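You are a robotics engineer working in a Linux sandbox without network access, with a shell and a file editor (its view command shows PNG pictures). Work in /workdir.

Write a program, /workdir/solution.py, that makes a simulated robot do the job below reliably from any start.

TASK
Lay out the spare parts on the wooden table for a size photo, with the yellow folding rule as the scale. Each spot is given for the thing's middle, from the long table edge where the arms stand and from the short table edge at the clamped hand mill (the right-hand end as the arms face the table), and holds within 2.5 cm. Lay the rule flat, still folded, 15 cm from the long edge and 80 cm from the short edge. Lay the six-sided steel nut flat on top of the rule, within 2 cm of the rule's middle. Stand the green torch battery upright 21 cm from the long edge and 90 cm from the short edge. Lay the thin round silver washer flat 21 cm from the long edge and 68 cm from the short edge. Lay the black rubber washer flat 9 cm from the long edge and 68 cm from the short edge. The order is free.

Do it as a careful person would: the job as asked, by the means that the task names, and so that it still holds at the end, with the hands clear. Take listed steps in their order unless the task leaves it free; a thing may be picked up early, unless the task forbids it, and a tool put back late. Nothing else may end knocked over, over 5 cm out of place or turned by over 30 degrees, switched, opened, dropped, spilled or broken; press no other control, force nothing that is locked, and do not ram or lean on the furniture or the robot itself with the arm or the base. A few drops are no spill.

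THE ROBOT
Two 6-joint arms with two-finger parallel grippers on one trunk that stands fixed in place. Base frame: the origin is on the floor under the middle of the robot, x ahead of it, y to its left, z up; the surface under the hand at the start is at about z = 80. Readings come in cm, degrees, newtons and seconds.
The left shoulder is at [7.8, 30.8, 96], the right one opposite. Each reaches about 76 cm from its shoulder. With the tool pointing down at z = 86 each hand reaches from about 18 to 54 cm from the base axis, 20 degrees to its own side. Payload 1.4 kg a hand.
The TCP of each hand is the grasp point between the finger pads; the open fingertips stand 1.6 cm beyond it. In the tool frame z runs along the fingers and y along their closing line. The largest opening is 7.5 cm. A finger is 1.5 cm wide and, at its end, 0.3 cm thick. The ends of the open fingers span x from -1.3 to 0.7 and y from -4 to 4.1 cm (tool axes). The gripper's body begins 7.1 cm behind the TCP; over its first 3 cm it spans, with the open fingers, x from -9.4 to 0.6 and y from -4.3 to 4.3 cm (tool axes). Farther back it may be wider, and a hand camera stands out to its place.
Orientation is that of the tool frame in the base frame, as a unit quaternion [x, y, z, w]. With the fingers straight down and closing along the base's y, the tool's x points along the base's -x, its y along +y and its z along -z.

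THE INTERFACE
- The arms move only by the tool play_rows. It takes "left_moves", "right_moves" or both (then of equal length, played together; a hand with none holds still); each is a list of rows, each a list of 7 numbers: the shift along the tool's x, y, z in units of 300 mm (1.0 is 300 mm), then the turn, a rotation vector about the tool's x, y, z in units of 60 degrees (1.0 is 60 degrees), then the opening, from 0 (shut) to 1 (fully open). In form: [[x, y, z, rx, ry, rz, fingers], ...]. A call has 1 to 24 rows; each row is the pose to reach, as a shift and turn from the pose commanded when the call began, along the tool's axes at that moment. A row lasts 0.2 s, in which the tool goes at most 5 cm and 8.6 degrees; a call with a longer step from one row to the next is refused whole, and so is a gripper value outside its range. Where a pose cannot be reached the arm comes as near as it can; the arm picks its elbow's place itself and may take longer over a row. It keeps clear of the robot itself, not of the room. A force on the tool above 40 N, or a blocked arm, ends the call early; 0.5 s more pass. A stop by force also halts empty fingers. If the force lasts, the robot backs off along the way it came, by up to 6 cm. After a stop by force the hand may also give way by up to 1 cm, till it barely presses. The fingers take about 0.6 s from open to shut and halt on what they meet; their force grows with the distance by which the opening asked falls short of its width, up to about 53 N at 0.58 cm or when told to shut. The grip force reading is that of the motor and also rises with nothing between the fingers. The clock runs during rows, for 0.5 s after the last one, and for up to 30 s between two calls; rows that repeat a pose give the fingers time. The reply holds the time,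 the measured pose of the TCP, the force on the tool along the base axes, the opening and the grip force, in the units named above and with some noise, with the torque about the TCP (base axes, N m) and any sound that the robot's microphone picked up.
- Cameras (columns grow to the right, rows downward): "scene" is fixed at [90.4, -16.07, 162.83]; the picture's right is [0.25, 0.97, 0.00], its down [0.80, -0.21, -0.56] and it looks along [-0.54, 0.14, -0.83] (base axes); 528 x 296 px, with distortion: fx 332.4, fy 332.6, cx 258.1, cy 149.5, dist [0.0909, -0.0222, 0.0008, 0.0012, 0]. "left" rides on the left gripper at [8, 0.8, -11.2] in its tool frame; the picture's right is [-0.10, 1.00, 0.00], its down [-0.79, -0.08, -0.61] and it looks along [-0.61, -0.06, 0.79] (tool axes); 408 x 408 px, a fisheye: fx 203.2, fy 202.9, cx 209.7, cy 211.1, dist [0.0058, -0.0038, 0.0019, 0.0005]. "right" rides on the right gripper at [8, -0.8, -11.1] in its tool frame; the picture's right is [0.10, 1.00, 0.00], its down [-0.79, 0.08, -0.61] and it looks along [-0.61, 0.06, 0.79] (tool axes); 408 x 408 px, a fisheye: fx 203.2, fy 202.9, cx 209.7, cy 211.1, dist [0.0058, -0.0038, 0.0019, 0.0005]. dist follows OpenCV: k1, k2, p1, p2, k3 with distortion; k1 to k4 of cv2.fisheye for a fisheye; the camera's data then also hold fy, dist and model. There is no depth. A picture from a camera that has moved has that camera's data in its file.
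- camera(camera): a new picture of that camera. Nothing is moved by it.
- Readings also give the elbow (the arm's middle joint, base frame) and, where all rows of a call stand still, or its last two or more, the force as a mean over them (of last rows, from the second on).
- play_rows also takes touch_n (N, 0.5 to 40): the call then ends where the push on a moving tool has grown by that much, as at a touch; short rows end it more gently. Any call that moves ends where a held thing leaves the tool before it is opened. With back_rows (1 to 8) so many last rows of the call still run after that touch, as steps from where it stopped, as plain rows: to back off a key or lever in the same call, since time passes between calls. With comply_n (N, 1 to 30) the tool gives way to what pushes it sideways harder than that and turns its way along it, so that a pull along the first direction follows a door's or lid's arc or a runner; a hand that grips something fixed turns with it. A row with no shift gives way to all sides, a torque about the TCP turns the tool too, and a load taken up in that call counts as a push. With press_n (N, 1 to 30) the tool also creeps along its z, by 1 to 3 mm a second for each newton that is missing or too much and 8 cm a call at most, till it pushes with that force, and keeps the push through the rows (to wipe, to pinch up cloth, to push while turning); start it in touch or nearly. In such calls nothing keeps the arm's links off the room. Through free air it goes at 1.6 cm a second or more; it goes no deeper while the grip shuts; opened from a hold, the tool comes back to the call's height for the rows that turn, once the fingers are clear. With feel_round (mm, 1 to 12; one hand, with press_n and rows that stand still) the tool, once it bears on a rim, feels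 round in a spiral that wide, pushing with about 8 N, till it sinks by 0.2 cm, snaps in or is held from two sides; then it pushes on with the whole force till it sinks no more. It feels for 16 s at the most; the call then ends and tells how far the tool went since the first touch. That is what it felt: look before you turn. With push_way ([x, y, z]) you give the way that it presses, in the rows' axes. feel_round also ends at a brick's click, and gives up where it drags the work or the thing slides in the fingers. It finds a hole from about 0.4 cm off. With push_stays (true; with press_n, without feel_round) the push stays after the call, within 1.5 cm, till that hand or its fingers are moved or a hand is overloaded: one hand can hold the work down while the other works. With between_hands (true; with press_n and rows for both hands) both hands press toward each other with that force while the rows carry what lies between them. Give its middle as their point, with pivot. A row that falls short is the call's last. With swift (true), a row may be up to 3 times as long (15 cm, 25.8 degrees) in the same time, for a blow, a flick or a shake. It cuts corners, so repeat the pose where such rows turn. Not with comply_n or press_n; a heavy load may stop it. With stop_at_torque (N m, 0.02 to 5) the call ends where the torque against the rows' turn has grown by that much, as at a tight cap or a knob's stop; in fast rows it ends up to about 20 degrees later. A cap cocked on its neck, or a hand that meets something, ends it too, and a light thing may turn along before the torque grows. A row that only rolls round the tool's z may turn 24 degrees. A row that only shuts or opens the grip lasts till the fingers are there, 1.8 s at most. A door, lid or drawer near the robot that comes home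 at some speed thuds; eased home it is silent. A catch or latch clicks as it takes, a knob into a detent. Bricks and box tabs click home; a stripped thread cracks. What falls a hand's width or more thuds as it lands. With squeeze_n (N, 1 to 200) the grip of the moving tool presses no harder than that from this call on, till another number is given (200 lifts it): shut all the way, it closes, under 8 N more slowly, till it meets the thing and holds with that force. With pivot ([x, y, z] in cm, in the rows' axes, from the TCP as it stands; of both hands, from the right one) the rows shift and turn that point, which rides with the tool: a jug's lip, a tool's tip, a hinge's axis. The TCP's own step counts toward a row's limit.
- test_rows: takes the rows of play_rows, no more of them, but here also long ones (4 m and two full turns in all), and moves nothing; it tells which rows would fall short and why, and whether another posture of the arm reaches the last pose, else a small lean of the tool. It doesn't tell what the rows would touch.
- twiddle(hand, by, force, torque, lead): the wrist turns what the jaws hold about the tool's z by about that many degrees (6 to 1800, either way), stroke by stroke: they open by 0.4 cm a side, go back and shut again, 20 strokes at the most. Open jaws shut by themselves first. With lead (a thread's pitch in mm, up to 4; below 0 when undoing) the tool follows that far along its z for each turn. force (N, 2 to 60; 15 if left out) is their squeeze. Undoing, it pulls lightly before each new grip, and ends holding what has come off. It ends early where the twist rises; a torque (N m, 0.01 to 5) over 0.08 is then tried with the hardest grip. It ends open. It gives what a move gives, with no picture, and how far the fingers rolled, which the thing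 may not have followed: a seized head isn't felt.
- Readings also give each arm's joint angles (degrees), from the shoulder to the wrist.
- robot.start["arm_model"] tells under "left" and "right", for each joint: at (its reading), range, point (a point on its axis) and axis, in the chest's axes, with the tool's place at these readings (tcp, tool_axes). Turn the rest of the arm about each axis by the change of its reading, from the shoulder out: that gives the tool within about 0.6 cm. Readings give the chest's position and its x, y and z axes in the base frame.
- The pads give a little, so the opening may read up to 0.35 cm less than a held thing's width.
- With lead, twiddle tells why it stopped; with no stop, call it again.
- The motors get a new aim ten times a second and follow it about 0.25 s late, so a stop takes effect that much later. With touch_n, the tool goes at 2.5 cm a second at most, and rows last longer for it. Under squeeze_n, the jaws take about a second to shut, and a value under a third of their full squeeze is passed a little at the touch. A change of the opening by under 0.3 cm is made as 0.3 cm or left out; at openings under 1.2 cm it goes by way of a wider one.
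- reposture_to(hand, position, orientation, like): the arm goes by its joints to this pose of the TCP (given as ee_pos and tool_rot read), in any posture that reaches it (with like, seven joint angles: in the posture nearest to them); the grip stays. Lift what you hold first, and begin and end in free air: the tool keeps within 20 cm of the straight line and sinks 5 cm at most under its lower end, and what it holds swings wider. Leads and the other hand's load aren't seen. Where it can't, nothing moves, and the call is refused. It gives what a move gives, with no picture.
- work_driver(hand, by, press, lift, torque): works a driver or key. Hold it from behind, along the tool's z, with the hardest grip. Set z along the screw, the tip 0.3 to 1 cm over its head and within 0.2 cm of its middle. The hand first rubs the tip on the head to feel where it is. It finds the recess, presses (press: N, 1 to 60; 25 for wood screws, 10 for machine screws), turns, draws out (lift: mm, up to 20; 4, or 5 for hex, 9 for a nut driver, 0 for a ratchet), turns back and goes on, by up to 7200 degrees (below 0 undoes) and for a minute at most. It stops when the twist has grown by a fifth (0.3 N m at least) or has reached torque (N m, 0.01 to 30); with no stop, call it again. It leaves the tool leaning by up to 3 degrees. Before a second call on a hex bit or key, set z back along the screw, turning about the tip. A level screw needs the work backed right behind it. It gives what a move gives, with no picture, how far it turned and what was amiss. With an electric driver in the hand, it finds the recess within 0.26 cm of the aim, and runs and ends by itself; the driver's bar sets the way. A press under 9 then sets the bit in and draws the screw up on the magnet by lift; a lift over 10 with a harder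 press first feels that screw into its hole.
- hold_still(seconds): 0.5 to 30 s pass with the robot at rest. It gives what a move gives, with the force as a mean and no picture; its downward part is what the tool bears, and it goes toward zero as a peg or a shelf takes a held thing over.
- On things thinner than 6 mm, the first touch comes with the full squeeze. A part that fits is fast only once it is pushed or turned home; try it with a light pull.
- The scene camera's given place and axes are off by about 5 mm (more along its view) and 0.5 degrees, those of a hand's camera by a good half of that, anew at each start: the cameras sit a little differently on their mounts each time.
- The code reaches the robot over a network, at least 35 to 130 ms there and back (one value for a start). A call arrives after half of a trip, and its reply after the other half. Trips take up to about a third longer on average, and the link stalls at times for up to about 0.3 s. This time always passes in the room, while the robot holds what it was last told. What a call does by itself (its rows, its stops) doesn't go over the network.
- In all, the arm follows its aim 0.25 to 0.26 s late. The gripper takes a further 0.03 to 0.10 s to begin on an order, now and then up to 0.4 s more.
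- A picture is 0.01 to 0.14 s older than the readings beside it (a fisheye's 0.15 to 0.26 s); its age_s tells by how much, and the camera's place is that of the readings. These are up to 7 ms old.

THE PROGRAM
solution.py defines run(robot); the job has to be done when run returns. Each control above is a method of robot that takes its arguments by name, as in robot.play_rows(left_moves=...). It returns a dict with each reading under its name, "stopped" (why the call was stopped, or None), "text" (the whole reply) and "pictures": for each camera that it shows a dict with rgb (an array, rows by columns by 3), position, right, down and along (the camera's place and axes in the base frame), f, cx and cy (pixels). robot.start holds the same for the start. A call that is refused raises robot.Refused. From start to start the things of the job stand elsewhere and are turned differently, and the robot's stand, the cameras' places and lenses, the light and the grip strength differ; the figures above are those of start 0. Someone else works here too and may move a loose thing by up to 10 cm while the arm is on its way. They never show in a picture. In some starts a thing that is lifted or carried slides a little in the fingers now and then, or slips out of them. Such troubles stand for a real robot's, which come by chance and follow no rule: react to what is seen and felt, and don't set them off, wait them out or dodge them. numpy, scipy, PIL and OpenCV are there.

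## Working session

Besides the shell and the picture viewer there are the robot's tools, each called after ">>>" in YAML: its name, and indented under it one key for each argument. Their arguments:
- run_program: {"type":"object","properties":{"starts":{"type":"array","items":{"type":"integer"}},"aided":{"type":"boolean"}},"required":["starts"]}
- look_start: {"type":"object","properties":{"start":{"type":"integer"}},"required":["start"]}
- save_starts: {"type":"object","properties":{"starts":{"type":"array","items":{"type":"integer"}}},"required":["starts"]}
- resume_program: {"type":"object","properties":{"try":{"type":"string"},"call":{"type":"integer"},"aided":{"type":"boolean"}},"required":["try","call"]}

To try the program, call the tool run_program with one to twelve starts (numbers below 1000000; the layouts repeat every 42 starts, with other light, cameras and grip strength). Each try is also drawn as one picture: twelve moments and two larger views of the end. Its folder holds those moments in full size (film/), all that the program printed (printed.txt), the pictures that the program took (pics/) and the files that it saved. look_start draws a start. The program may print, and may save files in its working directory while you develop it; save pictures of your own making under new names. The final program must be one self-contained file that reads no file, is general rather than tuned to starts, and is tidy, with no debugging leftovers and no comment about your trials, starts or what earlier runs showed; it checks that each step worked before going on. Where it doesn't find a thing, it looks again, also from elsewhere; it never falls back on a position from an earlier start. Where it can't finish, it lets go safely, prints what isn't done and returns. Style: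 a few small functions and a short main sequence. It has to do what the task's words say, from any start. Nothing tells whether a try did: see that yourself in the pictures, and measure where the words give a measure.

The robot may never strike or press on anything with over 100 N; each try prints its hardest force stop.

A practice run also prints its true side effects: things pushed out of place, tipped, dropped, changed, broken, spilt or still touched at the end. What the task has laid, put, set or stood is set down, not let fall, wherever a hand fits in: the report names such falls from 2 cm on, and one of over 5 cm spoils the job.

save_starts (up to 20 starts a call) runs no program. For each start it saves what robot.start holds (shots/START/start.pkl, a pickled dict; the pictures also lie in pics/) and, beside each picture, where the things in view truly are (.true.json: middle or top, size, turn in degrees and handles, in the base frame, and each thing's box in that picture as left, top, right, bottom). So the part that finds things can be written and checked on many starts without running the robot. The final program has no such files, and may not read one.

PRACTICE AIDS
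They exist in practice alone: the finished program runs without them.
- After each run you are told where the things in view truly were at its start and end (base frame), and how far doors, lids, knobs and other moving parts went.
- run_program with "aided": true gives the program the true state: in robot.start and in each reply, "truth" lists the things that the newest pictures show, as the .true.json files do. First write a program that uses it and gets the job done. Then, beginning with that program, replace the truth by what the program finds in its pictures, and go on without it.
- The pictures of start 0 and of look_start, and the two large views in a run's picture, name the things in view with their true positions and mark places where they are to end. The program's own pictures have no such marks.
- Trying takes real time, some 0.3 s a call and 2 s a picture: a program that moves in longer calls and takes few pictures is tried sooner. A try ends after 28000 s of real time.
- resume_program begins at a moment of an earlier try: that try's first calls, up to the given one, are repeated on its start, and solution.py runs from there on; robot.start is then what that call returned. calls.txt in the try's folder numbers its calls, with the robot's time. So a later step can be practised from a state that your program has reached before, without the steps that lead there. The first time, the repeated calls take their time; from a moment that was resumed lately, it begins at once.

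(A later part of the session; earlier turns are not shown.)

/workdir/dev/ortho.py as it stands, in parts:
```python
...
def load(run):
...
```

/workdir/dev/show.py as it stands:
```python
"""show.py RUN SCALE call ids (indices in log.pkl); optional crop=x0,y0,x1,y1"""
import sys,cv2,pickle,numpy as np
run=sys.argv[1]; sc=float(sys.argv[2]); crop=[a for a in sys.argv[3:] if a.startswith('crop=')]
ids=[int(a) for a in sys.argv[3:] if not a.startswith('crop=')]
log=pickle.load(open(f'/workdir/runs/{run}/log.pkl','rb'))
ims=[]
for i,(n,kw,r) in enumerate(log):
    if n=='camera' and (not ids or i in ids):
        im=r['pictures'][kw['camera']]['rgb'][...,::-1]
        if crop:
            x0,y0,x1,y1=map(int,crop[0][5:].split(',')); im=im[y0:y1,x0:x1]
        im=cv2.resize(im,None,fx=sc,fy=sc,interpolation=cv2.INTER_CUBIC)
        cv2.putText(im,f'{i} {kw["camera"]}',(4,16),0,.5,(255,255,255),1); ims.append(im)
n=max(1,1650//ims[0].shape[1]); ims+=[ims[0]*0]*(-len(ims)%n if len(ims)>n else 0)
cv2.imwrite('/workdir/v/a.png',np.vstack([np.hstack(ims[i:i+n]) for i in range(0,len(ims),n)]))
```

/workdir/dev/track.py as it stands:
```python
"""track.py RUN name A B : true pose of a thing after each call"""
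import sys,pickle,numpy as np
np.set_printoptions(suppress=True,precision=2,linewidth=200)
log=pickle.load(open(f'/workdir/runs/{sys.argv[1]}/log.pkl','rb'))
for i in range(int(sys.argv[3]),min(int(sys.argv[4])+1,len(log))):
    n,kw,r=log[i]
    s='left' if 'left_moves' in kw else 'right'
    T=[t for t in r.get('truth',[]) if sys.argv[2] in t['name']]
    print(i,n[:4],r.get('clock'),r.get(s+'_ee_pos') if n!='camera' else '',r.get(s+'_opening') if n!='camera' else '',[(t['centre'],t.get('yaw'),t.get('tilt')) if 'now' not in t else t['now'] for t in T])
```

>>> run_program:
  starts: [11,3,7,9,4,6,8,10]
  aided: true

```text
start 11: the program ran to its end; ended at 306 s after 237 calls; force stops 0; side effects: folding rule doesn't lie flat; picture: runs/012_start11/film.png
truly, at the start (base frame, cm): folding rule middle [55.0, 13.0, 80.1], turned 150.0 degrees; work table middle [82.5, -3.0, 40.0], turned 90.0 degrees; large nut middle [55.4, -27.8, 80.4], turned 33.0 degrees; torch battery middle [47.0, 27.4, 83.0], turned 176.0 degrees; steel washer middle [55.2, -20.8, 80.1], turned 123.0 degrees; tap washer middle [45.5, -11.3, 80.2], turned 120.0 degrees; striped table cloth middle [60.9, 64.8, 80.1], its own corners [[76.3, 56.7, 80.1], [76.1, 57.5, 80.3], [46.3, 57.2, 80.2], [46.2, 57.4, 80.1]], 54% lying open
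truly, at the end (base frame, cm): folding rule middle [54.6, -1.8, 80.3], turned 170.0 degrees; work table middle [82.5, -3.0, 40.0], turned 90.0 degrees; large nut middle [47.5, -3.1, 80.8], turned 14.0 degrees; torch battery middle [60.4, 7.5, 83.0], turned 157.0 degrees; steel washer middle [61.1, -15.2, 80.1], turned 127.0 degrees; tap washer middle [49.1, -15.0, 80.2], turned 127.0 degrees; last rule leg middle [54.1, 2.7, 81.0], turned to 18.9 degrees (shut 0.0, open 180.0)
truly, parts that move: last rule leg turns from 0 (shut) to 180 (open) degrees: 0 at the start, 0 to 20.2 on the way, 18.9 at the end; fourth rule leg turns from 0 (shut) to 180 (open) degrees: 0 at the start, 0 to 3.5 on the way, 2.2 at the end; third rule leg turns from 0 (shut) to 180 (open) degrees: -0 at the start, -0 to 8.4 on the way, 8.4 at the end; second rule leg turns from 0 (shut) to 180 (open) degrees: -0 at the start, -0 to 4.9 on the way, -0 at the end
Stopped: the folding rule is nowhere in sight
Not in place: folding rule, steel nut

start 3: the program ran to its end; ended at 198 s after 140 calls; force stops 0; side effects: none; picture: runs/012_start3/film.png
truly, at the start (base frame, cm): folding rule middle [50.0, 18.0, 80.1], turned 150.0 degrees; work table middle [77.5, 2.0, 40.0], turned 90.0 degrees; large nut middle [54.2, -26.0, 80.4], turned 15.0 degrees; torch battery middle [42.1, 38.5, 83.0], turned -163.0 degrees; steel washer middle [48.4, -29.6, 80.1], turned -55.0 degrees; tap washer middle [39.8, -19.8, 80.2], turned 80.0 degrees; last rule leg middle [50.0, 18.0, 81.5], turned to 0.0 degrees (shut 0.0, open 180.0); fourth rule leg middle [50.0, 18.0, 81.2], turned to 0.0 degrees (shut 0.0, open 180.0); third rule leg middle [50.0, 18.0, 80.8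], turned to -0.0 degrees (shut 0.0, open 180.0); second rule leg middle [50.0, 18.0, 80.5], turned to -0.0 degrees (shut 0.0, open 180.0); striped table cloth middle [55.9, 69.8, 80.1], its own corners [[71.3, 61.7, 80.1], [71.1, 62.5, 80.3], [41.3, 62.2, 80.2], [41.2, 62.4, 80.1]], 54% lying open
truly, at the end (base frame, cm): folding rule middle [50.0, 2.0, 80.1], turned 180.0 degrees; work table middle [77.5, 2.0, 40.0], turned 90.0 degrees; large nut middle [49.8, 2.0, 82.1], turned 6.0 degrees; torch battery middle [55.5, 12.1, 83.0], turned 162.0 degrees; steel washer middle [56.6, -9.9, 80.1], turned -34.0 degrees; tap washer middle [44.1, -10.2, 80.2], turned 99.0 degrees; water jug middle [50.7, -65.9, 88.5], turned -70.0 degrees; last rule leg middle [50.0, 2.1, 81.5], turned to 0.4 degrees (shut 0.0, open 180.0); fourth rule leg middle [50.0, 2.0, 81.2], turned to 0.0 degrees (shut 0.0, open 180.0); third rule leg middle [50.0, 2.0, 80.8], turned to 0.2 degrees (shut 0.0, open 180.0); second rule leg middle [50.0, 2.0, 80.5], turned to -0.0 degrees (shut 0.0, open 180.0); yellow dishcloth middle [68.3, 38.9, 81.9], its own corners [[64.0, 28.9, 80.1], [71.6, 38.8, 80.1], [67.3, 48.8, 80.1], [73.2, 37.0, 83.5]], 37% lying open
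truly, parts that move: last rule leg turns from 0 (shut) to 180 (open) degrees: 0 at the start, 0 to 0.4 on the way, 0.4 at the end; fourth rule leg turns from 0 (shut) to 180 (open) degrees: 0 at the start, 0 to 0 on the way, 0 at the end; third rule leg turns from 0 (shut) to 180 (open) degrees: -0 at the start, -0 to 0.2 on the way, 0.2 at the end; second rule leg turns from 0 (shut) to 180 (open) degrees: -0 at the start, -0 to -0 on the way, -0 at the end
All five things are in place.

start 7: the program ran to its end; ended at 217 s after 170 calls; force stops 0; side effects: none; picture: runs/012_start7/film.png
truly, at the start (base frame, cm): folding rule middle [45.0, 18.0, 80.1], turned 150.0 degrees; work table middle [72.5, 2.0, 40.0], turned 90.0 degrees; large nut middle [50.9, -22.0, 80.4], turned -106.0 degrees; torch battery middle [44.3, 27.2, 83.0], turned 172.0 degrees; steel washer middle [37.8, -10.3, 80.1], turned 43.0 degrees; tap washer middle [31.6, -8.3, 80.2], turned 72.0 degrees; last rule leg middle [45.0, 18.0, 81.5], turned to 0.0 degrees (shut 0.0, open 180.0); fourth rule leg middle [45.0, 18.0, 81.2], turned to 0.0 degrees (shut 0.0, open 180.0); third rule leg middle [45.0, 18.0, 80.8], turned to -0.0 degrees (shut 0.0, open 180.0); second rule leg middle [45.0, 18.0, 80.5], turned to -0.0 degrees (shut 0.0, open 180.0); striped table cloth middle [50.9, 69.8, 80.1], its own corners [[66.4, 61.7, 80.1], [66.1, 62.5, 80.3], [36.3, 62.2, 80.2], [36.2, 62.4, 80.1]], 54% lying open; yellow dishcloth middle [63.3, 38.9, 81.9], its own corners [[59.0, 28.9, 80.1], [66.6, 38.8, 80.1], [62.3, 48.8, 80.1], [68.2, 37.0, 83.5]], 37% lying open; flat bread roll middle [68.9, -4.3, 82.3]; half lime middle [67.0, -28.0, 80.9], turned 90.0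 degrees; bread plate middle [69.0, -4.0, 80.9], turned 90.0 degrees
truly, at the end (base frame, cm): folding rule middle [45.4, 2.0, 80.1], turned -173.0 degrees; work table middle [72.5, 2.0, 40.0], turned 90.0 degrees; large nut middle [45.2, 2.0, 82.1], turned -111.0 degrees; torch battery middle [50.8, 12.2, 83.0], turned 155.0 degrees; steel washer middle [51.4, -9.6, 80.1], turned 24.0 degrees; tap washer middle [39.2, -9.7, 80.2], turned 68.0 degrees; water jug middle [45.7, -66.0, 88.5], turned -70.0 degrees; yellow dishcloth middle [63.3, 38.9, 81.9], its own corners [[59.0, 28.9, 80.1], [66.6, 38.8, 80.1], [62.3, 48.8, 80.1], [68.2, 37.0, 83.5]], 37% lying open; last rule leg middle [45.4, 2.0, 81.5], turned to 0.0 degrees (shut 0.0, open 180.0); fourth rule leg middle [45.4, 2.0, 81.2], turned to 0.1 degrees (shut 0.0, open 180.0); third rule leg middle [45.4, 2.0, 80.8], turned to 0.0 degrees (shut 0.0, open 180.0); second rule leg middle [45.4, 2.0, 80.5], turned to -0.0 degrees (shut 0.0, open 180.0); spoon middle [65.0, -45.0, 80.3], turned -170.0 degrees; half lime middle [67.0, -33.0, 80.9], turned 90.0 degrees; half lime middle [67.0, -28.0, 80.9], turned 90.0 degrees; teaspoon middle [65.0, 17.0, 80.3], turned 170.0 degrees
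truly, parts that move: last rule leg turns from 0 (shut) to 180 (open) degrees: 0 at the start, 0 to 0 on the way, 0 at the end; fourth rule leg turns from 0 (shut) to 180 (open) degrees: 0 at the start, 0 to 0.1 on the way, 0.1 at the end; third rule leg turns from 0 (shut) to 180 (open) degrees: -0 at the start, -0 to -0 on the way, 0 at the end; second rule leg turns from 0 (shut) to 180 (open) degrees: -0 at the start, -0 to -0 on the way, -0 at the end
All five things are in place.

start 9: the program ran to its end; ended at 200 s after 137 calls; force stops 0; side effects: none; picture: runs/012_start9/film.png
truly, at the start (base frame, cm): folding rule middle [50.0, 18.0, 80.1], turned 150.0 degrees; work table middle [77.5, 2.0, 40.0], turned 90.0 degrees; large nut middle [44.4, -19.1, 80.4], turned -96.0 degrees; torch battery middle [44.3, 35.5, 83.0], turned 47.0 degrees; steel washer middle [42.0, -29.6, 80.1], turned 2.0 degrees; tap washer middle [54.0, -20.6, 80.2], turned 12.0 degrees; last rule leg middle [50.0, 18.0, 81.5], turned to 0.0 degrees (shut 0.0, open 180.0); fourth rule leg middle [50.0, 18.0, 81.2], turned to 0.0 degrees (shut 0.0, open 180.0); third rule leg middle [50.0, 18.0, 80.8], turned to -0.0 degrees (shut 0.0, open 180.0); second rule leg middle [50.0, 18.0, 80.5], turned to -0.0 degrees (shut 0.0, open 180.0); striped table cloth middle [55.9, 69.8, 80.1], its own corners [[71.4, 61.7, 80.1], [71.1, 62.5, 80.3], [41.3, 62.2, 80.2], [41.2, 62.4, 80.1]], 54% lying open
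truly, at the end (base frame, cm): folding rule middle [50.5, 1.8, 80.1], turned 165.0 degrees; work table middle [77.5, 2.0, 40.0], turned 90.0 degrees; large nut middle [50.7, 2.1, 82.1], turned -113.0 degrees; torch battery middle [55.9, 12.1, 83.0], turned 17.0 degrees; steel washer middle [56.5, -10.1, 80.1], turned 22.0 degrees; tap washer middle [44.5, -10.0, 80.2], turned 98.0 degrees; water jug middle [50.7, -66.0, 88.5], turned -70.0 degrees; last rule leg middle [50.6, 1.9, 81.5], turned to 0.6 degrees (shut 0.0, open 180.0); fourth rule leg middle [50.5, 1.8, 81.2], turned to 0.0 degrees (shut 0.0, open 180.0); third rule leg middle [50.5, 1.8, 80.8], turned to 0.4 degrees (shut 0.0, open 180.0); second rule leg middle [50.5, 1.8, 80.5], turned to 0.0 degrees (shut 0.0, open 180.0); yellow dishcloth middle [68.3, 38.9, 81.9], its own corners [[64.0, 28.9, 80.1], [71.6, 38.8, 80.1], [67.3, 48.8, 80.1], [73.2, 37.0, 83.5]], 37% lying open
truly, parts that move: last rule leg turns from 0 (shut) to 180 (open) degrees: 0 at the start, 0 to 0.6 on the way, 0.6 at the end; fourth rule leg turns from 0 (shut) to 180 (open) degrees: 0 at the start, 0 to 0.1 on the way, 0 at the end; third rule leg turns from 0 (shut) to 180 (open) degrees: -0 at the start, -0 to 0.4 on the way, 0.4 at the end; second rule leg turns from 0 (shut) to 180 (open) degrees: -0 at the start, -0 to -0 on the way, 0 at the end
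All five things are in place.

start 4: the program ran to its end; ended at 188 s after 133 calls; force stops 0; side effects: none; picture: runs/012_start4/film.png
truly, at the start (base frame, cm): folding rule middle [45.0, 18.0, 80.1], turned 150.0 degrees; work table middle [72.5, 2.0, 40.0], turned 90.0 degrees; large nut middle [45.7, -18.5, 80.4], turned 40.0 degrees; torch battery middle [59.0, 22.8, 83.0], turned 89.0 degrees; steel washer middle [46.4, -29.8, 80.1], turned -129.0 degrees; tap washer middle [37.4, -23.7, 80.2], turned 115.0 degrees; last rule leg middle [45.0, 18.0, 81.5], turned to 0.0 degrees (shut 0.0, open 180.0); fourth rule leg middle [45.0, 18.0, 81.2], turned to 0.0 degrees (shut 0.0, open 180.0); third rule leg middle [45.0, 18.0, 80.8], turned to -0.0 degrees (shut 0.0, open 180.0); second rule leg middle [45.0, 18.0, 80.5], turned to -0.0 degrees (shut 0.0, open 180.0); striped table cloth middle [50.9, 69.8, 80.1], its own corners [[66.3, 61.7, 80.1], [66.1, 62.5, 80.3], [36.3, 62.2, 80.2], [36.2, 62.4, 80.1]], 54% lying open; yellow dishcloth middle [63.3, 38.9, 81.9], its own corners [[59.0, 28.9, 80.1], [66.6, 38.8, 80.1], [62.3, 48.8, 80.1], [68.2, 37.0, 83.5]], 37% lying open
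truly, at the end (base frame, cm): folding rule middle [45.5, 1.9, 80.1], turned 180.0 degrees; work table middle [72.5, 2.0, 40.0], turned 90.0 degrees; large nut middle [45.4, 1.9, 82.1], turned 36.0 degrees; torch battery middle [50.8, 12.1, 83.0], turned 75.0 degrees; steel washer middle [50.6, -10.4, 80.1], turned -120.0 degrees; tap washer middle [39.3, -10.1, 80.2], turned 136.0 degrees; water jug middle [45.7, -65.9, 88.5], turned -70.0 degrees; yellow dishcloth middle [63.3, 38.9, 81.9], its own corners [[59.0, 28.9, 80.1], [66.6, 38.8, 80.1], [62.3, 48.8, 80.1], [68.2, 37.0, 83.5]], 37% lying open; last rule leg middle [45.5, 1.9, 81.5], turned to 0.0 degrees (shut 0.0, open 180.0); fourth rule leg middle [45.5, 1.9, 81.2], turned to 0.1 degrees (shut 0.0, open 180.0); third rule leg middle [45.5, 1.9, 80.8], turned to 0.0 degrees (shut 0.0, open 180.0); second rule leg middle [45.5, 1.9, 80.5], turned to 0.0 degrees (shut 0.0, open 180.0); spoon middle [65.0, -45.0, 80.3], turned -170.0 degrees; half lime middle [67.0, -33.0, 80.9], turned 90.0 degrees; half lime middle [67.0, -28.0, 80.9], turned 90.0 degrees; teaspoon middle [65.0, 17.0, 80.3], turned 170.0 degrees
truly, parts that move: last rule leg turns from 0 (shut) to 180 (open) degrees: 0 at the start, 0 to 0 on the way, 0 at the end; fourth rule leg turns from 0 (shut) to 180 (open) degrees: 0 at the start, 0 to 0.1 on the way, 0.1 at the end; third rule leg turns from 0 (shut) to 180 (open) degrees: -0 at the start, -0 to -0 on the way, 0 at the end; second rule leg turns from 0 (shut) to 180 (open) degrees: -0 at the start, -0 to -0 on the way, 0 at the end
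All five things are in place.

start 6: the program ran to its end; ended at 199 s after 144 calls; force stops 0; side effects: none; picture: runs/012_start6/film.png
truly, at the start (base frame, cm): folding rule middle [45.0, 13.0, 80.1], turned 150.0 degrees; work table middle [72.5, -3.0, 40.0], turned 90.0 degrees; large nut middle [55.5, -19.6, 80.4], turned -117.0 degrees; torch battery middle [46.1, 35.0, 83.0], turned 60.0 degrees; steel washer middle [44.0, -11.1, 80.1], turned -168.0 degrees; tap washer middle [50.1, -15.5, 80.2], turned -120.0 degrees; last rule leg middle [45.0, 13.0, 81.5], turned to 0.0 degrees (shut 0.0, open 180.0); fourth rule leg middle [45.0, 13.0, 81.2], turned to 0.0 degrees (shut 0.0, open 180.0); third rule leg middle [45.0, 13.0, 80.8], turned to -0.0 degrees (shut 0.0, open 180.0); second rule leg middle [45.0, 13.0, 80.5], turned to -0.0 degrees (shut 0.0, open 180.0); teaspoon middle [65.0, 12.0, 80.3], turned 170.0 degrees; yellow dishcloth middle [63.3, 33.9, 81.9], its own corners [[59.0, 23.9, 80.1], [66.6, 33.8, 80.1], [62.3, 43.8, 80.1], [68.2, 32.0, 83.5]], 37% lying open; flat bread roll middle [68.9, -9.3, 82.3]; bread plate middle [69.0, -9.0, 80.9], turned 90.0 degrees
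truly, at the end (base frame, cm): folding rule middle [45.3, -2.7, 80.1], turned 180.0 degrees; work table middle [72.5, -3.0, 40.0], turned 90.0 degrees; large nut middle [45.4, -2.7, 82.1], turned -27.0 degrees; torch battery middle [50.7, 7.4, 83.0], turned 26.0 degrees; steel washer middle [51.3, -14.4, 80.1], turned -160.0 degrees; tap washer middle [39.0, -14.9, 80.2], turned -28.0 degrees; yellow dishcloth middle [63.3, 33.9, 81.9], its own corners [[59.0, 23.9, 80.1], [66.6, 33.8, 80.1], [62.3, 43.8, 80.1], [68.2, 32.0, 83.5]], 37% lying open; last rule leg middle [45.3, -2.7, 81.5], turned to 0.0 degrees (shut 0.0, open 180.0); fourth rule leg middle [45.3, -2.7, 81.2], turned to 0.0 degrees (shut 0.0, open 180.0); third rule leg middle [45.3, -2.7, 80.8], turned to 0.0 degrees (shut 0.0, open 180.0); second rule leg middle [45.3, -2.7, 80.5], turned to 0.0 degrees (shut 0.0, open 180.0); water jug middle [45.7, -70.9, 88.5], turned -70.0 degrees; striped table cloth middle [50.9, 64.8, 80.1], its own corners [[66.3, 56.7, 80.1], [66.1, 57.5, 80.3], [36.3, 57.2, 80.2], [36.2, 57.4, 80.1]], 54% lying open; half lime middle [67.0, -33.0, 80.9], turned 90.0 degrees; half lime middle [67.0, -38.0, 80.9], turned 90.0 degrees; spoon middle [65.0, -50.0, 80.3], turned -170.0 degrees
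truly, parts that move: last rule leg turns from 0 (shut) to 180 (open) degrees: 0 at the start, 0 to 0 on the way, 0 at the end; fourth rule leg turns from 0 (shut) to 180 (open) degrees: 0 at the start, 0 to 0 on the way, 0 at the end; third rule leg turns from 0 (shut) to 180 (open) degrees: -0 at the start, -0 to -0 on the way, 0 at the end; second rule leg turns from 0 (shut) to 180 (open) degrees: -0 at the start, -0 to -0 on the way, 0 at the end
All five things are in place.

start 8: the program ran to its end; ended at 201 s after 149 calls; force stops 0; side effects: none; picture: runs/012_start8/film.png
truly, at the start (base frame, cm): folding rule middle [45.0, 13.0, 80.1], turned 150.0 degrees; work table middle [72.5, -3.0, 40.0], turned 90.0 degrees; large nut middle [46.0, -19.6, 80.4], turned 177.0 degrees; torch battery middle [42.7, 31.5, 83.0], turned -127.0 degrees; steel washer middle [41.1, -34.2, 80.1], turned -5.0 degrees; tap washer middle [37.5, -20.7, 80.2], turned 79.0 degrees; last rule leg middle [45.0, 13.0, 81.5], turned to 0.0 degrees (shut 0.0, open 180.0); striped table cloth middle [50.9, 64.8, 80.1], its own corners [[66.3, 56.7, 80.1], [66.1, 57.5, 80.3], [36.3, 57.2, 80.2], [36.2, 57.4, 80.1]], 54% lying open; fourth rule leg middle [45.0, 13.0, 81.2], turned to 0.0 degrees (shut 0.0, open 180.0); third rule leg middle [45.0, 13.0, 80.8], turned to -0.0 degrees (shut 0.0, open 180.0); second rule leg middle [45.0, 13.0, 80.5], turned to -0.0 degrees (shut 0.0, open 180.0); yellow dishcloth middle [63.3, 33.9, 81.9], its own corners [[59.0, 23.9, 80.1], [66.6, 33.8, 80.1], [62.3, 43.8, 80.1], [68.2, 32.0, 83.5]], 37% lying open; flat bread roll middle [68.9, -9.3, 82.3]; bread plate middle [69.0, -9.0, 80.9], turned 90.0 degrees
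truly, at the end (base frame, cm): folding rule middle [45.1, -2.3, 80.1], turned 180.0 degrees; work table middle [72.5, -3.0, 40.0], turned 90.0 degrees; large nut middle [45.0, -2.2, 82.1], turned 163.0 degrees; torch battery middle [50.8, 7.9, 83.0], turned -156.0 degrees; steel washer middle [50.7, -15.5, 80.1], turned 14.0 degrees; tap washer middle [39.3, -15.2, 80.2], turned 88.0 degrees; yellow dishcloth middle [63.3, 33.9, 81.9], its own corners [[59.0, 23.9, 80.1], [66.6, 33.8, 80.1], [62.3, 43.8, 80.1], [68.2, 32.0, 83.5]], 37% lying open; last rule leg middle [45.1, -2.3, 81.5], turned to 0.0 degrees (shut 0.0, open 180.0); fourth rule leg middle [45.1, -2.3, 81.2], turned to 0.0 degrees (shut 0.0, open 180.0); third rule leg middle [45.1, -2.3, 80.8], turned to 0.0 degrees (shut 0.0, open 180.0); second rule leg middle [45.1, -2.3, 80.5], turned to 0.1 degrees (shut 0.0, open 180.0); water jug middle [45.7, -70.9, 88.5], turned -70.0 degrees; striped table cloth middle [50.9, 64.8, 80.1], its own corners [[66.3, 56.7, 80.1], [66.1, 57.5, 80.3], [36.3, 57.2, 80.2], [36.2, 57.4, 80.1]], 54% lying open; half lime middle [67.0, -33.0, 80.9], turned 90.0 degrees; spoon middle [65.0, -50.0, 80.3], turned -170.0 degrees; half lime middle [67.0, -38.0, 80.9], turned 90.0 degrees
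truly, parts that move: last rule leg turns from 0 (shut) to 180 (open) degrees: 0 at the start, 0 to 0 on the way, 0 at the end; fourth rule leg turns from 0 (shut) to 180 (open) degrees: 0 at the start, 0 to 0.1 on the way, 0 at the end; third rule leg turns from 0 (shut) to 180 (open) degrees: -0 at the start, -0 to -0 on the way, 0 at the end; second rule leg turns from 0 (shut) to 180 (open) degrees: -0 at the start, -0 to 0.1 on the way, 0.1 at the end
All five things are in place.

start 10: the program ran to its end; ended at 230 s after 160 calls; force stops 0; side effects: none; picture: runs/012_start10/film.png
truly, at the start (base frame, cm): folding rule middle [45.0, 13.0, 80.1], turned 150.0 degrees; work table middle [72.5, -3.0, 40.0], turned 90.0 degrees; large nut middle [50.4, -26.6, 80.4], turned 58.0 degrees; torch battery middle [43.5, 24.4, 83.0], turned -161.0 degrees; steel washer middle [45.7, -29.4, 80.1], turned -139.0 degrees; tap washer middle [32.9, -16.3, 80.2], turned -106.0 degrees; striped table cloth middle [50.9, 64.8, 80.1], its own corners [[66.3, 56.7, 80.1], [66.1, 57.5, 80.3], [36.3, 57.2, 80.2], [36.2, 57.4, 80.1]], 54% lying open; last rule leg middle [45.0, 13.0, 81.5], turned to 0.0 degrees (shut 0.0, open 180.0); fourth rule leg middle [45.0, 13.0, 81.2], turned to 0.0 degrees (shut 0.0, open 180.0); third rule leg middle [45.0, 13.0, 80.8], turned to -0.0 degrees (shut 0.0, open 180.0); second rule leg middle [45.0, 13.0, 80.5], turned to -0.0 degrees (shut 0.0, open 180.0); yellow dishcloth middle [63.3, 33.9, 81.9], its own corners [[59.0, 23.9, 80.1], [66.6, 33.8, 80.1], [62.3, 43.8, 80.1], [68.2, 32.0, 83.5]], 37% lying open; flat bread roll middle [68.9, -9.3, 82.3]
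truly, at the end (base frame, cm): folding rule middle [45.4, -3.2, 80.1], turned 180.0 degrees; work table middle [72.5, -3.0, 40.0], turned 90.0 degrees; large nut middle [45.1, -3.1, 82.1], turned 51.0 degrees; torch battery middle [50.9, 7.1, 83.0], turned -178.0 degrees; steel washer middle [51.4, -15.3, 80.1], turned 178.0 degrees; tap washer middle [39.4, -15.1, 80.2], turned -109.0 degrees; last rule leg middle [45.4, -3.2, 81.5], turned to 0.0 degrees (shut 0.0, open 180.0); yellow dishcloth middle [63.3, 33.9, 81.9], its own corners [[59.0, 23.9, 80.1], [66.6, 33.8, 80.1], [62.3, 43.8, 80.1], [68.2, 32.0, 83.5]], 37% lying open; fourth rule leg middle [45.4, -3.2, 81.2], turned to 0.1 degrees (shut 0.0, open 180.0); third rule leg middle [45.4, -3.2, 80.8], turned to 0.0 degrees (shut 0.0, open 180.0); second rule leg middle [45.4, -3.2, 80.5], turned to 0.1 degrees (shut 0.0, open 180.0); water jug middle [45.7, -70.9, 88.5], turned -70.0 degrees; half lime middle [67.0, -33.0, 80.9], turned 90.0 degrees; striped table cloth middle [50.9, 64.8, 80.1], its own corners [[66.3, 56.7, 80.1], [66.1, 57.5, 80.3], [36.3, 57.2, 80.2], [36.2, 57.4, 80.1]], 54% lying open; half lime middle [67.0, -38.0, 80.9], turned 90.0 degrees; spoon middle [65.0, -50.0, 80.3], turned -170.0 degrees
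truly, parts that move: last rule leg turns from 0 (shut) to 180 (open) degrees: 0 at the start, 0 to 0 on the way, 0 at the end; fourth rule leg turns from 0 (shut) to 180 (open) degrees: 0 at the start, 0 to 0.1 on the way, 0.1 at the end; third rule leg turns from 0 (shut) to 180 (open) degrees: -0 at the start, -0 to -0 on the way, 0 at the end; second rule leg turns from 0 (shut) to 180 (open) degrees: -0 at the start, -0 to 0.1 on the way, 0.1 at the end
Stopped: the steel nut is nowhere in sight
Not in place: folding rule, steel nut
```

```bash
cd /workdir && sed -n '/TRANSFER.*rule/,$p' runs/012_start11/notes.txt | grep -v "lower" | cut -c1-170 | head -70; echo; tail -32 runs/012_start10/notes.txt | cut -c1-170
```

```text
TRANSFER 67 folding rule left take [55.02 12.77] -31 lean 28 4.3 put [55.24 -2.92] -8 7.3
confirm 71 folding rule [(array([55.21, 12.59]), 150, 2.19, 0.0)] 
confirm 73 folding rule [(array([55.53, 12.46]), 150, 2.23, 0.0)] 
  gripped 1.53 [-0.12  0.05  0.19]
  lifted 2.4 1 1.53 
  carried 0.0 [0.33 3.7  0.61] stopped in row 7 (left hand): the held thing left the tool; the commanded pose is now the measured one
confirm 84 folding rule [(array([55.78,  3.63]), 167, 0.93, 0.0)] 
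TRANSFER 85 folding rule left take [55.78  3.63] -13 lean 28 9.0 put [55.24 -2.92] -8 7.3
confirm 88 folding rule [(array([55.01,  3.83]), 168, 1.51, 1.32)] 
confirm 90 folding rule [] 
SEARCH folding rule [55.01  3.83]
  pick folding rule [(30.6, 1, 55.0, 4.0), (19.2, 1, 54.0, 5.0), (0.1, 1, 77.0, 30.0)]
  found [55.22  3.7 ] 80.0 2
TRANSFER 96 folding rule left take [55.22  3.7 ] -12 lean 28 9.0 put [55.24 -2.92] -8 7.3
confirm 97 folding rule [(array([54.88,  3.68]), 168, 1.56, 1.24)] 
confirm 99 folding rule [(array([55.04,  3.55]), 167, 1.8, 1.25)] 
  gripped 1.55 [0.11 0.04 0.53]
  lifted 2.4 1 1.55 
  carried 1.55 [-0.11  0.16  0.1 ] 
confirm 112 folding rule [(array([55.59, -2.87]), 174, 1.41, 1.56)] 
SQUARE 113 Place(xy=array([55.59, -2.87]), yaw=np.float64(173.94014646280974), z=80.0, score=np.float64(1.4060794289784337), spread=np.float64(1.5597112783849558))
  gripped 1.55 [0.35 0.28 0.32]
confirm 126 folding rule [(array([55.8 , -2.65]), 172, 1.62, 0.0)] 
TRANSFER 127 battery left take [47.25 27.61] -3 lean 30 9.0 put [61.24  7.08] -23 5.4
confirm 130 battery [(array([47.75, 27.27]), 0, 1.54, 0.0)] 
confirm 132 battery [(array([47.84, 27.27]), 0, 1.56, 0.0)] 
  gripped 3.07 [-0.12 -0.12 -0.07]
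  lifted 1.5 1 3.07 
  carried 3.07 [-0.33  0.54 -0.56] 
confirm 146 battery [(array([61.62,  6.98]), 0, 2.08, 0.0)] 
TRANSFER 147 steel nut right take [ 55.48 -27.6 ] 3 lean 28 7.6 put [55.8  -2.65] -1 4.7
confirm 150 steel nut [(array([ 55.51, -27.57]), 2, 2.0, 0.0)] [ 2.37  3.27  6.41  2.19  2.42 -3.39  2.57  0.71]
confirm 152 steel nut [(array([ 55.54, -27.54]), 2, 1.72, 0.0)] [ 1.7   2.9   4.67  1.91  2.19 -3.55  0.59  0.72]
  gripped 1.83 [ 0.09  0.13 -0.04]
  lifted 3.1500000000000057 1 1.83 
  carried 1.83 [0.01 0.07 0.22] 
confirm 160 folding rule [(array([46.93, -1.34]), 174, 0.98, 0.0)] 
confirm 166 folding rule [(array([55.35, -2.5 ]), 174, 1.77, 0.0)] 
confirm 166 steel nut [(array([47.53, -1.04]), -2, 2.0, 0.0)] [ 2.38  3.2   5.76  1.45  1.59 -3.8   1.61  5.3 ]
TRANSFER 167 steel nut right take [47.53 -1.04] 28 lean 24 9.0 put [55.35 -2.5 ] 29 5.0
confirm 170 steel nut [(array([47.3, -1.1]), -2, 1.5, 0.0)] [ 1.56  4.05  3.83  2.04  0.97 -1.5   4.76  0.43]
confirm 172 steel nut [(array([47.3, -1. ]), -2, 0.46, 0.0)] [ 2.4   3.91  6.51  2.14 -0.14 -1.62  4.82  0.9 ]
  gripped 1.6 [0.25 0.25 0.11]
  lifted 3.1500000000000057 1 1.6 
  carried 1.6 [0.11 0.19 0.27] 
confirm 180 folding rule [] 
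  lifted 3.1500000000000057 1 1.6 
  carried 1.6 [-0.05 -0.1  -0.92] 
confirm 189 folding rule [] 
SEARCH folding rule [55.35 -2.5 ]
  pick folding rule []
  pick folding rule [(2.3, 1, 55.0, 3.0)]
  found [54.86  3.17] 80.0 3
confirm 196 steel nut [] [-0.35 -2.26  0.53 -1.47  0.36 -0.37  3.17  0.32]
SEARCH steel nut [47.3 -1. ]
  pick steel nut [(-1.6, 1, 70.0, -7.0), (-1.7, 1, 75.0, 8.0), (-1.9, 1, 40.0, 27.0)]
  pick steel nut [(2.3, 1, 48.0, -4.0), (-1.6, 1, 70.0, -7.0), (-1.7, 1, 75.0, 8.0)]
  found [48.19 -4.34] 80.0 3
TRANSFER 204 folding rule left take [54.86  3.17] 17 lean 28 3.3 put [55.24 -2.92] -30 1.8
confirm 206 folding rule [] 
SEARCH folding rule [54.86  3.17]
  pick folding rule [(-0.2, 1, 78.0, 29.0)]
  pick folding rule [(0.3, 1, 80.0, 25.0), (-0.2, 1, 78.0, 29.0)]
  pick folding rule [(0.3, 1, 80.0, 25.0), (-0.2, 1, 78.0, 29.0), (-0.9, 2, 55.0, 1.0)]
  pick folding rule [(1.9, 1, 55.0, 3.0), (0.3, 1, 80.0, 25.0), (-0.2, 1, 78.0, 29.0)]
  pick folding rule [(1.9, 1, 55.0, 3.0), (0.3, 1, 80.0, 25.0), (-0.2, 1, 78.0, 29.0)]
  pick folding rule [(1.9, 1, 55.0, 3.0), (0.3, 1, 80.0, 25.0), (-0.2, 1, 78.0, 29.0)]
  pick folding rule [(1.9, 1, 55.0, 3.0), (0.3, 1, 80.0, 25.0), (-0.2, 1, 78.0, 29.0)]
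  pick folding rule [(1.9, 1, 55.0, 3.0), (1.6, 3, 55.0, 1.0), (0.3, 1, 80.0, 25.0)]
  pick folding rule [(1.9, 1, 55.0, 3.0), (1.6, 3, 55.0, 1.0), (1.4, 1, 54.0, -1.0)]

  gripped 3.15 [ 0.02 -0.13  0.2 ]
  lifted 1.5 1 3.15 
  carried 3.15 [0.13 0.05 0.23] 
  lower 1.2 [ 0.26 -0.05  1.31] lag [ 0.26 -0.05  0.51] 
  lower 0.45 [-0.03  0.09  0.09] lag [0.22 0.04 0.3 ] 
confirm 105 battery [(array([51.15,  6.76]), 0, 1.66, 0.0)] 
TRANSFER 106 steel nut right take [ 50.3 -27. ] -2 lean 0 6.4 put [45.09 -3.56] -11 6.0
confirm 109 steel nut [(array([ 50.23, -27.  ]), 22, 2.0, 0.0)] [ 2.57  3.55  5.39  1.89  1.89 -4.27  2.48  0.45]
confirm 111 steel nut [(array([ 50.16, -27.14]), -28, 1.22, 0.0)] [ 1.22  2.01  2.37  1.92  2.48 -2.76 -5.67  0.22]
  lower 1.2 [ 0.13 -0.27  1.09] lag [ 0.17 -0.27  0.3 ] 
  lower 0.45 [0.02 0.24 0.45] lag [ 0.19 -0.04  0.3 ] 
  lower 0 [0.02 0.1  0.13] lag [0.21 0.07 0.43] 
  gripped 1.6 [0.   0.05 0.44]
  lifted 3.1500000000000057 1 1.6 
  carried 1.6 [ 0.24 -0.    0.38] 
confirm 119 folding rule [(array([45.05, -3.3 ]), 179, 2.07, 0.0), (array([45.06, -3.3 ]), 179, 2.06, 0.0)] 
  lower 1.4 [ 0.26 -0.08  1.4 ] lag [ 0.26 -0.08  0.4 ] 
  lower 0.65 [-0.15  0.05  0.11] lag [ 0.1  -0.03  0.3 ] 
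confirm 125 folding rule [(array([33.54, -3.23]), 179, 1.42, 0.0), (array([45.44, -3.39]), 179, 1.04, 0.0)] 
confirm 125 steel nut [] [ 2.87  3.5   5.77  1.22  1.06 -4.18  2.94  0.13]
SEARCH steel nut [45.05 -3.3 ]
  pick steel nut [(-1.9, 1, 65.0, 14.0), (-2.2, 1, 72.0, -5.0), (-2.4, 1, 65.0, 11.0)]
  pick steel nut [(1.6, 1, 50.0, -16.0), (0.2, 1, 46.0, -12.0), (-1.1, 1, 66.0, -11.0)]
  pick steel nut [(1.6, 1, 50.0, -16.0), (0.2, 1, 46.0, -12.0), (-1.1, 1, 66.0, -11.0)]
  pick steel nut [(1.6, 1, 50.0, -16.0), (0.2, 1, 46.0, -12.0), (-1.1, 1, 66.0, -11.0)]
  pick steel nut [(1.6, 1, 50.0, -16.0), (0.2, 1, 46.0, -12.0), (-1.1, 1, 66.0, -11.0)]
  pick steel nut [(1.6, 1, 50.0, -16.0), (0.2, 1, 46.0, -12.0), (-1.1, 1, 66.0, -11.0)]
  pick steel nut [(1.6, 1, 50.0, -16.0), (0.2, 1, 46.0, -12.0), (-1.1, 1, 66.0, -11.0)]
  pick steel nut [(1.6, 1, 50.0, -16.0), (0.2, 1, 46.0, -12.0), (-1.1, 1, 66.0, -11.0)]
  pick steel nut [(1.6, 1, 50.0, -16.0), (1.5, 1, 60.0, 33.0), (0.2, 1, 46.0, -12.0)]
  pick steel nut [(1.6, 1, 50.0, -16.0), (1.5, 1, 60.0, 33.0), (0.4, 1, 62.0, -47.0)]
  pick steel nut [(1.6, 1, 50.0, -16.0), (0.4, 2, 60.0, 33.0), (0.4, 1, 62.0, -47.0)]
```

```bash
cd /workdir/dev && cat > t_ease.py <<'EOF'
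import sys,glob,pickle,numpy as np
from scipy.spatial.transform import Rotation as R
np.set_printoptions(suppress=True,precision=2,linewidth=200)
out={'grip':[],'open':[]}
for d in sorted(glob.glob('/workdir/runs/'+sys.argv[1]+'*')):
    log=pickle.load(open(d+'/log.pkl','rb'))
    for i in range(28,len(log)-1):
        n,kw,r=log[i]
        if n!='play_rows' or log[i+1][0]!='play_rows' or log[i-1][0]!='play_rows': continue
        s='left' if 'left_moves' in kw else 'right'; m=np.array(kw[s+'_moves']); m2=np.array(log[i+1][1].get(s+'_moves',[[1]*7]))
        if len(m)==1 and not m[0,3:6].any() and not m2[:,:6].any():
            p0,p1,p2=(np.array(log[j][2][s+'_ee_pos']) for j in (i-1,i,i+1))
            sh=R.from_quat(r[s+'_tool_rot']).apply(m[0,:3]*30)
            out['grip' if m2[0,6]==0 else 'open'].append(np.r_[sh[2],(p1-p0)[2],(p2-p1)[2],np.hypot(*sh[:2]),np.hypot(*(p1-p0)[:2]),np.hypot(*(p2-p1)[:2]),s=='left'])
for k,o in out.items():
    o=np.array(o); o=o[o[:,0].argsort()]; print(k,'aim dz, ease dz, finger dz | lateral the same | left')
    for c in np.array_split(o,8): print(c.mean(0),' ease dz range',c[:,1].min().round(2),c[:,1].max().round(2),' finger dz range',c[:,2].min().round(2),c[:,2].max().round(2))
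EOF
python t_ease.py 012; python track.py 012_start11 rule 76 84;  python track.py 012_start11 rule 100 112
```

```text
grip aim dz, ease dz, finger dz | lateral the same | left
[ 0.28 -0.02  0.01  0.23  0.07  0.05  0.5 ]  ease dz range -0.13 0.09  finger dz range -0.05 0.07
[0.45 0.05 0.07 0.28 0.14 0.11 0.75]  ease dz range 0.01 0.15  finger dz range 0.01 0.15
[0.5  0.01 0.1  0.29 0.15 0.15 0.5 ]  ease dz range -0.04 0.06  finger dz range 0.0 0.17
[0.61 0.12 0.1  0.2  0.15 0.11 0.75]  ease dz range 0.07 0.18  finger dz range -0.02 0.2
[ 0.66  0.18 -0.06  0.29  0.16  0.1   0.33]  ease dz range 0.08 0.35  finger dz range -0.31 0.1
[0.68 0.2  0.09 0.28 0.12 0.09 0.33]  ease dz range 0.15 0.24  finger dz range 0.05 0.14
[0.74 0.16 0.05 0.34 0.16 0.08 1.  ]  ease dz range 0.03 0.3  finger dz range -0.01 0.15
[0.9  0.13 0.01 0.37 0.15 0.1  0.67]  ease dz range 0.06 0.27  finger dz range -0.04 0.07
open aim dz, ease dz, finger dz | lateral the same | left
[-0.06  0.01 -0.04  0.17  0.03  0.03  0.33]  ease dz range -0.01 0.09  finger dz range -0.21 0.01
[ 0.09  0.03 -0.02  0.26  0.05  0.05  0.5 ]  ease dz range -0.13 0.12  finger dz range -0.24 0.17
[ 0.33  0.02 -0.05  0.17  0.08  0.08  0.67]  ease dz range 0.0 0.09  finger dz range -0.29 0.04
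[0.44 0.12 0.08 0.25 0.1  0.09 0.33]  ease dz range 0.02 0.3  finger dz range 0.0 0.24
[0.6  0.24 0.   0.31 0.12 0.05 0.17]  ease dz range 0.09 0.45  finger dz range -0.01 0.02
[0.7  0.14 0.05 0.27 0.09 0.08 0.2 ]  ease dz range 0.07 0.23  finger dz range 0.02 0.13
[0.8  0.1  0.01 0.26 0.15 0.05 0.4 ]  ease dz range 0.04 0.26  finger dz range -0.1 0.11
[0.99 0.26 0.1  0.41 0.11 0.14 0.4 ]  ease dz range 0.05 0.44  finger dz range -0.01 0.18
76 play 111.9 [54.89, 12.33, 82.55] 4.3 [([55.0, 13.0, 80.1], 150.0, 0), 0.0, 0.0, -0.0, -0.0]
77 play 112.7 [54.75, 12.45, 82.62] 4.3 [([55.0, 13.0, 80.1], 150.0, 0), 0.0, 0.0, -0.0, -0.0]
78 play 114.4 [54.76, 12.45, 82.61] 1.53 [([54.9, 12.9, 80.1], 150.0, 0), -0.0, 0.0, -0.0, 0.0]
79 play 115.6 [54.54, 12.55, 83.84] 1.53 [([54.6, 13.0, 81.3], 150.0, 2), -0.0, 0.0, -0.0, 0.0]
80 play 117.9 [54.72, 0.17, 85.44] 0.0 [([54.8, 4.7, 80.1], 163.0, 0), 0.0, 1.1, 0.0, 3.0]
81 play 118.7 [54.73, 0.18, 85.43] 0.0 [([54.8, 4.7, 80.1], 163.0, 0), 0.0, 1.1, 0.0, 3.0]
82 play 119.9 [54.74, 0.2, 85.43] 4.26 [([54.8, 4.7, 80.1], 163.0, 0), 0.0, 1.1, 0.0, 3.0]
83 play 120.9 [55.24, -0.08, 88.01] 4.26 [([54.8, 4.7, 80.1], 163.0, 0), 0.0, 1.1, 0.0, 3.0]
84 came None   [([54.8, 4.7, 80.1], 163.0, 0), 0.0, 1.1, 0.0, 3.0]
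100 play 134.2 [54.16, 3.02, 83.51] 6.38 [([54.8, 4.7, 80.1], 163.0, 0), 0.0, 1.1, 0.0, 3.0]
101 play 135.4 [54.23, 2.99, 82.9] 6.38 [([54.8, 4.7, 80.1], 163.0, 0), 0.0, 1.1, 0.0, 3.0]
102 play 136.4 [54.32, 3.05, 82.6] 6.38 [([54.8, 4.7, 80.1], 163.0, 0), 0.0, 1.1, 0.0, 3.0]
103 play 137.1 [54.26, 3.14, 82.87] 6.38 [([54.8, 4.7, 80.1], 163.0, 0), 0.0, 1.1, 0.0, 3.0]
104 play 139.5 [54.34, 3.09, 82.94] 1.55 [([54.8, 4.7, 80.1], 163.0, 0), 0.0, 0.0, -0.0, 4.5]
105 play 140.7 [54.43, 3.05, 84.73] 1.55 [([54.9, 4.6, 81.9], 163.0, 1), 0.0, 0.0, -0.0, 4.5]
106 play 142.1 [54.25, -3.46, 84.89] 1.55 [([54.7, -1.6, 82.1], 168.0, 0), 0.0, 0.0, -0.0, 4.5]
107 play 143.0 [54.54, -3.67, 84.46] 1.55 [([55.0, -1.8, 81.7], 168.0, 0), 0.0, 0.0, -0.0, 4.5]
108 play 144.0 [54.41, -3.63, 83.01] 1.55 [([54.9, -1.8, 80.2], 168.0, 0), 0.0, 0.0, -0.0, 4.5]
109 play 144.8 [54.41, -3.61, 83.01] 1.55 [([54.9, -1.8, 80.2], 168.0, 0), 0.0, 0.0, -0.0, 4.5]
110 play 145.9 [54.51, -3.74, 82.99] 3.04 [([55.0, -1.7, 80.1], 168.0, 0), 0.0, 0.0, 0.1, 4.9]
111 play 147.5 [53.54, -2.98, 86.5] 3.04 [([55.0, -1.7, 80.1], 168.0, 0), 0.0, 0.0, 0.1, 4.9]
112 came None   [([55.0, -1.7, 80.1], 168.0, 0), 0.0, 0.0, 0.1, 4.9]
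```

```bash
cd /workdir/dev && python track.py 012_start11 rule 160 190 | cut -c1-140 | awk 'NR%1==0' | sed -n '1,31p'; python track.py 012_start11 nut 160 190 | cut -c1-140 | sed -n '5,7p;15,22p;27,31p'
```

```text
160 came None   [([54.8, -2.8, 80.1], 174.0, 0), -0.0, 0.1, 0.0, -0.0]
161 play 212.0 [46.81, -1.17, 83.96] 1.83 [([54.8, -2.8, 80.1], 174.0, 0), 0.1, 0.3, 0.0, 0.5]
162 play 213.0 [46.84, -0.98, 83.89] 1.83 [([54.8, -2.8, 80.1], 174.0, 0), 0.1, 0.0, 0.0, 0.0]
163 play 213.7 [46.82, -0.94, 83.98] 1.83 [([54.8, -2.8, 80.1], 174.0, 0), 0.1, 0.0, 0.0, -0.0]
164 play 215.3 [46.85, -1.0, 83.99] 3.23 [([54.8, -2.8, 80.1], 174.0, 0), 0.1, 0.0, 0.0, -0.0]
165 play 216.7 [47.09, -0.88, 86.21] 3.23 [([54.8, -2.8, 80.1], 174.0, 0), 0.1, 0.0, 0.0, -0.0]
166 came None   [([54.8, -2.8, 80.1], 174.0, 0), 0.1, 0.0, 0.0, -0.0]
167 play 218.7 [47.11, -0.99, 89.74] 3.23 [([54.8, -2.8, 80.1], 174.0, 0), 0.1, 0.0, 0.0, -0.0]
168 play 220.2 [47.16, -1.01, 90.03] 4.43 [([54.8, -2.8, 80.1], 174.0, 0), 0.1, 0.0, 0.0, -0.0]
169 play 221.4 [47.48, -0.76, 88.55] 4.43 [([54.8, -2.8, 80.1], 174.0, 0), 0.1, 0.0, 0.0, -0.0]
170 came None   [([54.8, -2.8, 80.1], 174.0, 0), 0.1, 0.0, 0.0, -0.0]
171 play 222.7 [47.26, -0.82, 85.15] 4.43 [([54.8, -2.8, 80.1], 174.0, 0), 0.1, 0.0, 0.0, -0.0]
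172 came None   [([54.8, -2.8, 80.1], 174.0, 0), 0.1, 0.0, 0.0, -0.0]
173 play 223.7 [47.05, -1.04, 84.52] 4.43 [([54.8, -2.8, 80.1], 174.0, 0), 0.1, 0.0, 0.0, -0.0]
174 play 224.4 [47.17, -1.05, 84.24] 4.43 [([54.8, -2.8, 80.1], 174.0, 0), 0.1, 0.0, 0.0, -0.0]
175 play 225.4 [47.17, -1.04, 83.44] 4.43 [([54.8, -2.8, 80.1], 174.0, 0), 0.1, 0.0, 0.0, -0.0]
176 play 226.2 [47.16, -0.99, 83.49] 4.43 [([54.8, -2.8, 80.1], 174.0, 0), 0.1, 0.0, 0.0, -0.0]
177 play 228.3 [47.34, -0.78, 83.62] 1.6 [([54.5, -2.3, 80.1], 173.0, 0), 20.2, 3.5, 7.5, 0.3]
178 play 229.3 [47.61, -0.64, 85.01] 1.6 [([54.5, -2.1, 80.9], 172.0, 5), 20.0, 3.5, 7.6, 0.3]
179 play 230.7 [55.23, -2.26, 85.31] 1.6 [([54.6, -1.8, 80.3], 170.0, 8), 2.9, -0.0, 8.3, 19.0]
180 came None   [([54.6, -1.8, 80.3], 170.0, 8), 2.9, -0.0, 8.3, 19.0]
181 play 231.6 [55.79, -1.92, 85.68] 1.6 [([54.6, -1.8, 80.3], 170.0, 8), 2.9, -0.0, 8.3, 19.0]
182 play 233.2 [47.05, -1.13, 84.08] 1.6 [([54.6, -1.8, 80.3], 170.0, 8), 2.9, -0.0, 8.3, 19.0]
183 play 233.9 [47.06, -1.07, 84.05] 1.6 [([54.6, -1.8, 80.3], 170.0, 8), 2.9, -0.0, 8.3, 19.0]
184 play 234.9 [47.61, -0.67, 84.08] 1.6 [([54.6, -1.8, 80.3], 170.0, 8), 2.9, -0.0, 8.3, 19.0]
185 play 235.9 [47.68, -0.67, 83.77] 1.6 [([54.6, -1.8, 80.2], 170.0, 3), 2.4, -0.0, 8.3, 19.0]
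186 play 236.7 [47.72, -0.61, 83.86] 1.6 [([54.6, -1.8, 80.3], 170.0, 8), 2.8, -0.0, 8.3, 18.9]
187 play 238.2 [47.74, -0.63, 83.88] 3.3 [([54.6, -1.8, 80.3], 170.0, 8), 2.2, -0.0, 8.4, 18.9]
188 play 239.6 [47.92, -0.42, 86.53] 3.3 [([54.6, -1.8, 80.3], 170.0, 8), 2.2, -0.0, 8.4, 18.9]
189 came None   [([54.6, -1.8, 80.3], 170.0, 8), 2.2, -0.0, 8.4, 18.9]
190 play 240.8 [47.77, -0.57, 89.81] 3.3 [([54.6, -1.8, 80.3], 170.0, 8), 2.2, 18.9, 8.4, -0.0]
164 play 215.3 [46.85, -1.0, 83.99] 3.23 [([46.8, -1.4, 82.1], 29.0, 0)]
165 play 216.7 [47.09, -0.88, 86.21] 3.23 [([46.8, -1.4, 82.1], 29.0, 0)]
166 came None   [([46.8, -1.4, 82.1], 29.0, 0)]
174 play 224.4 [47.17, -1.05, 84.24] 4.43 [([46.8, -1.4, 82.1], 29.0, 0)]
175 play 225.4 [47.17, -1.04, 83.44] 4.43 [([46.8, -1.4, 82.1], 29.0, 0)]
176 play 226.2 [47.16, -0.99, 83.49] 4.43 [([46.8, -1.4, 82.1], 29.0, 0)]
177 play 228.3 [47.34, -0.78, 83.62] 1.6 [([46.7, -1.4, 82.1], 30.0, 1)]
178 play 229.3 [47.61, -0.64, 85.01] 1.6 [([46.9, -1.2, 83.4], 30.0, 1)]
179 play 230.7 [55.23, -2.26, 85.31] 1.6 [([54.6, -2.8, 83.8], 32.0, 1)]
180 came None   [([54.6, -2.8, 83.8], 32.0, 1)]
181 play 231.6 [55.79, -1.92, 85.68] 1.6 [([55.1, -2.4, 84.2], 32.0, 1)]
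186 play 236.7 [47.72, -0.61, 83.86] 1.6 [([47.1, -1.2, 82.3], 30.0, 1)]
187 play 238.2 [47.74, -0.63, 83.88] 3.3 [([47.5, -3.1, 80.8], 14.0, 90)]
188 play 239.6 [47.92, -0.42, 86.53] 3.3 [([47.5, -3.1, 80.8], 14.0, 90)]
189 came None   [([47.5, -3.1, 80.8], 14.0, 90)]
190 play 240.8 [47.77, -0.57, 89.81] 3.3 [([47.5, -3.1, 80.8], 14.0, 90)]
```

```bash
cd /workdir/dev && python show.py 012_start11 1 84 90 160 166 172 180 189 206
```

```text
(no output)
```

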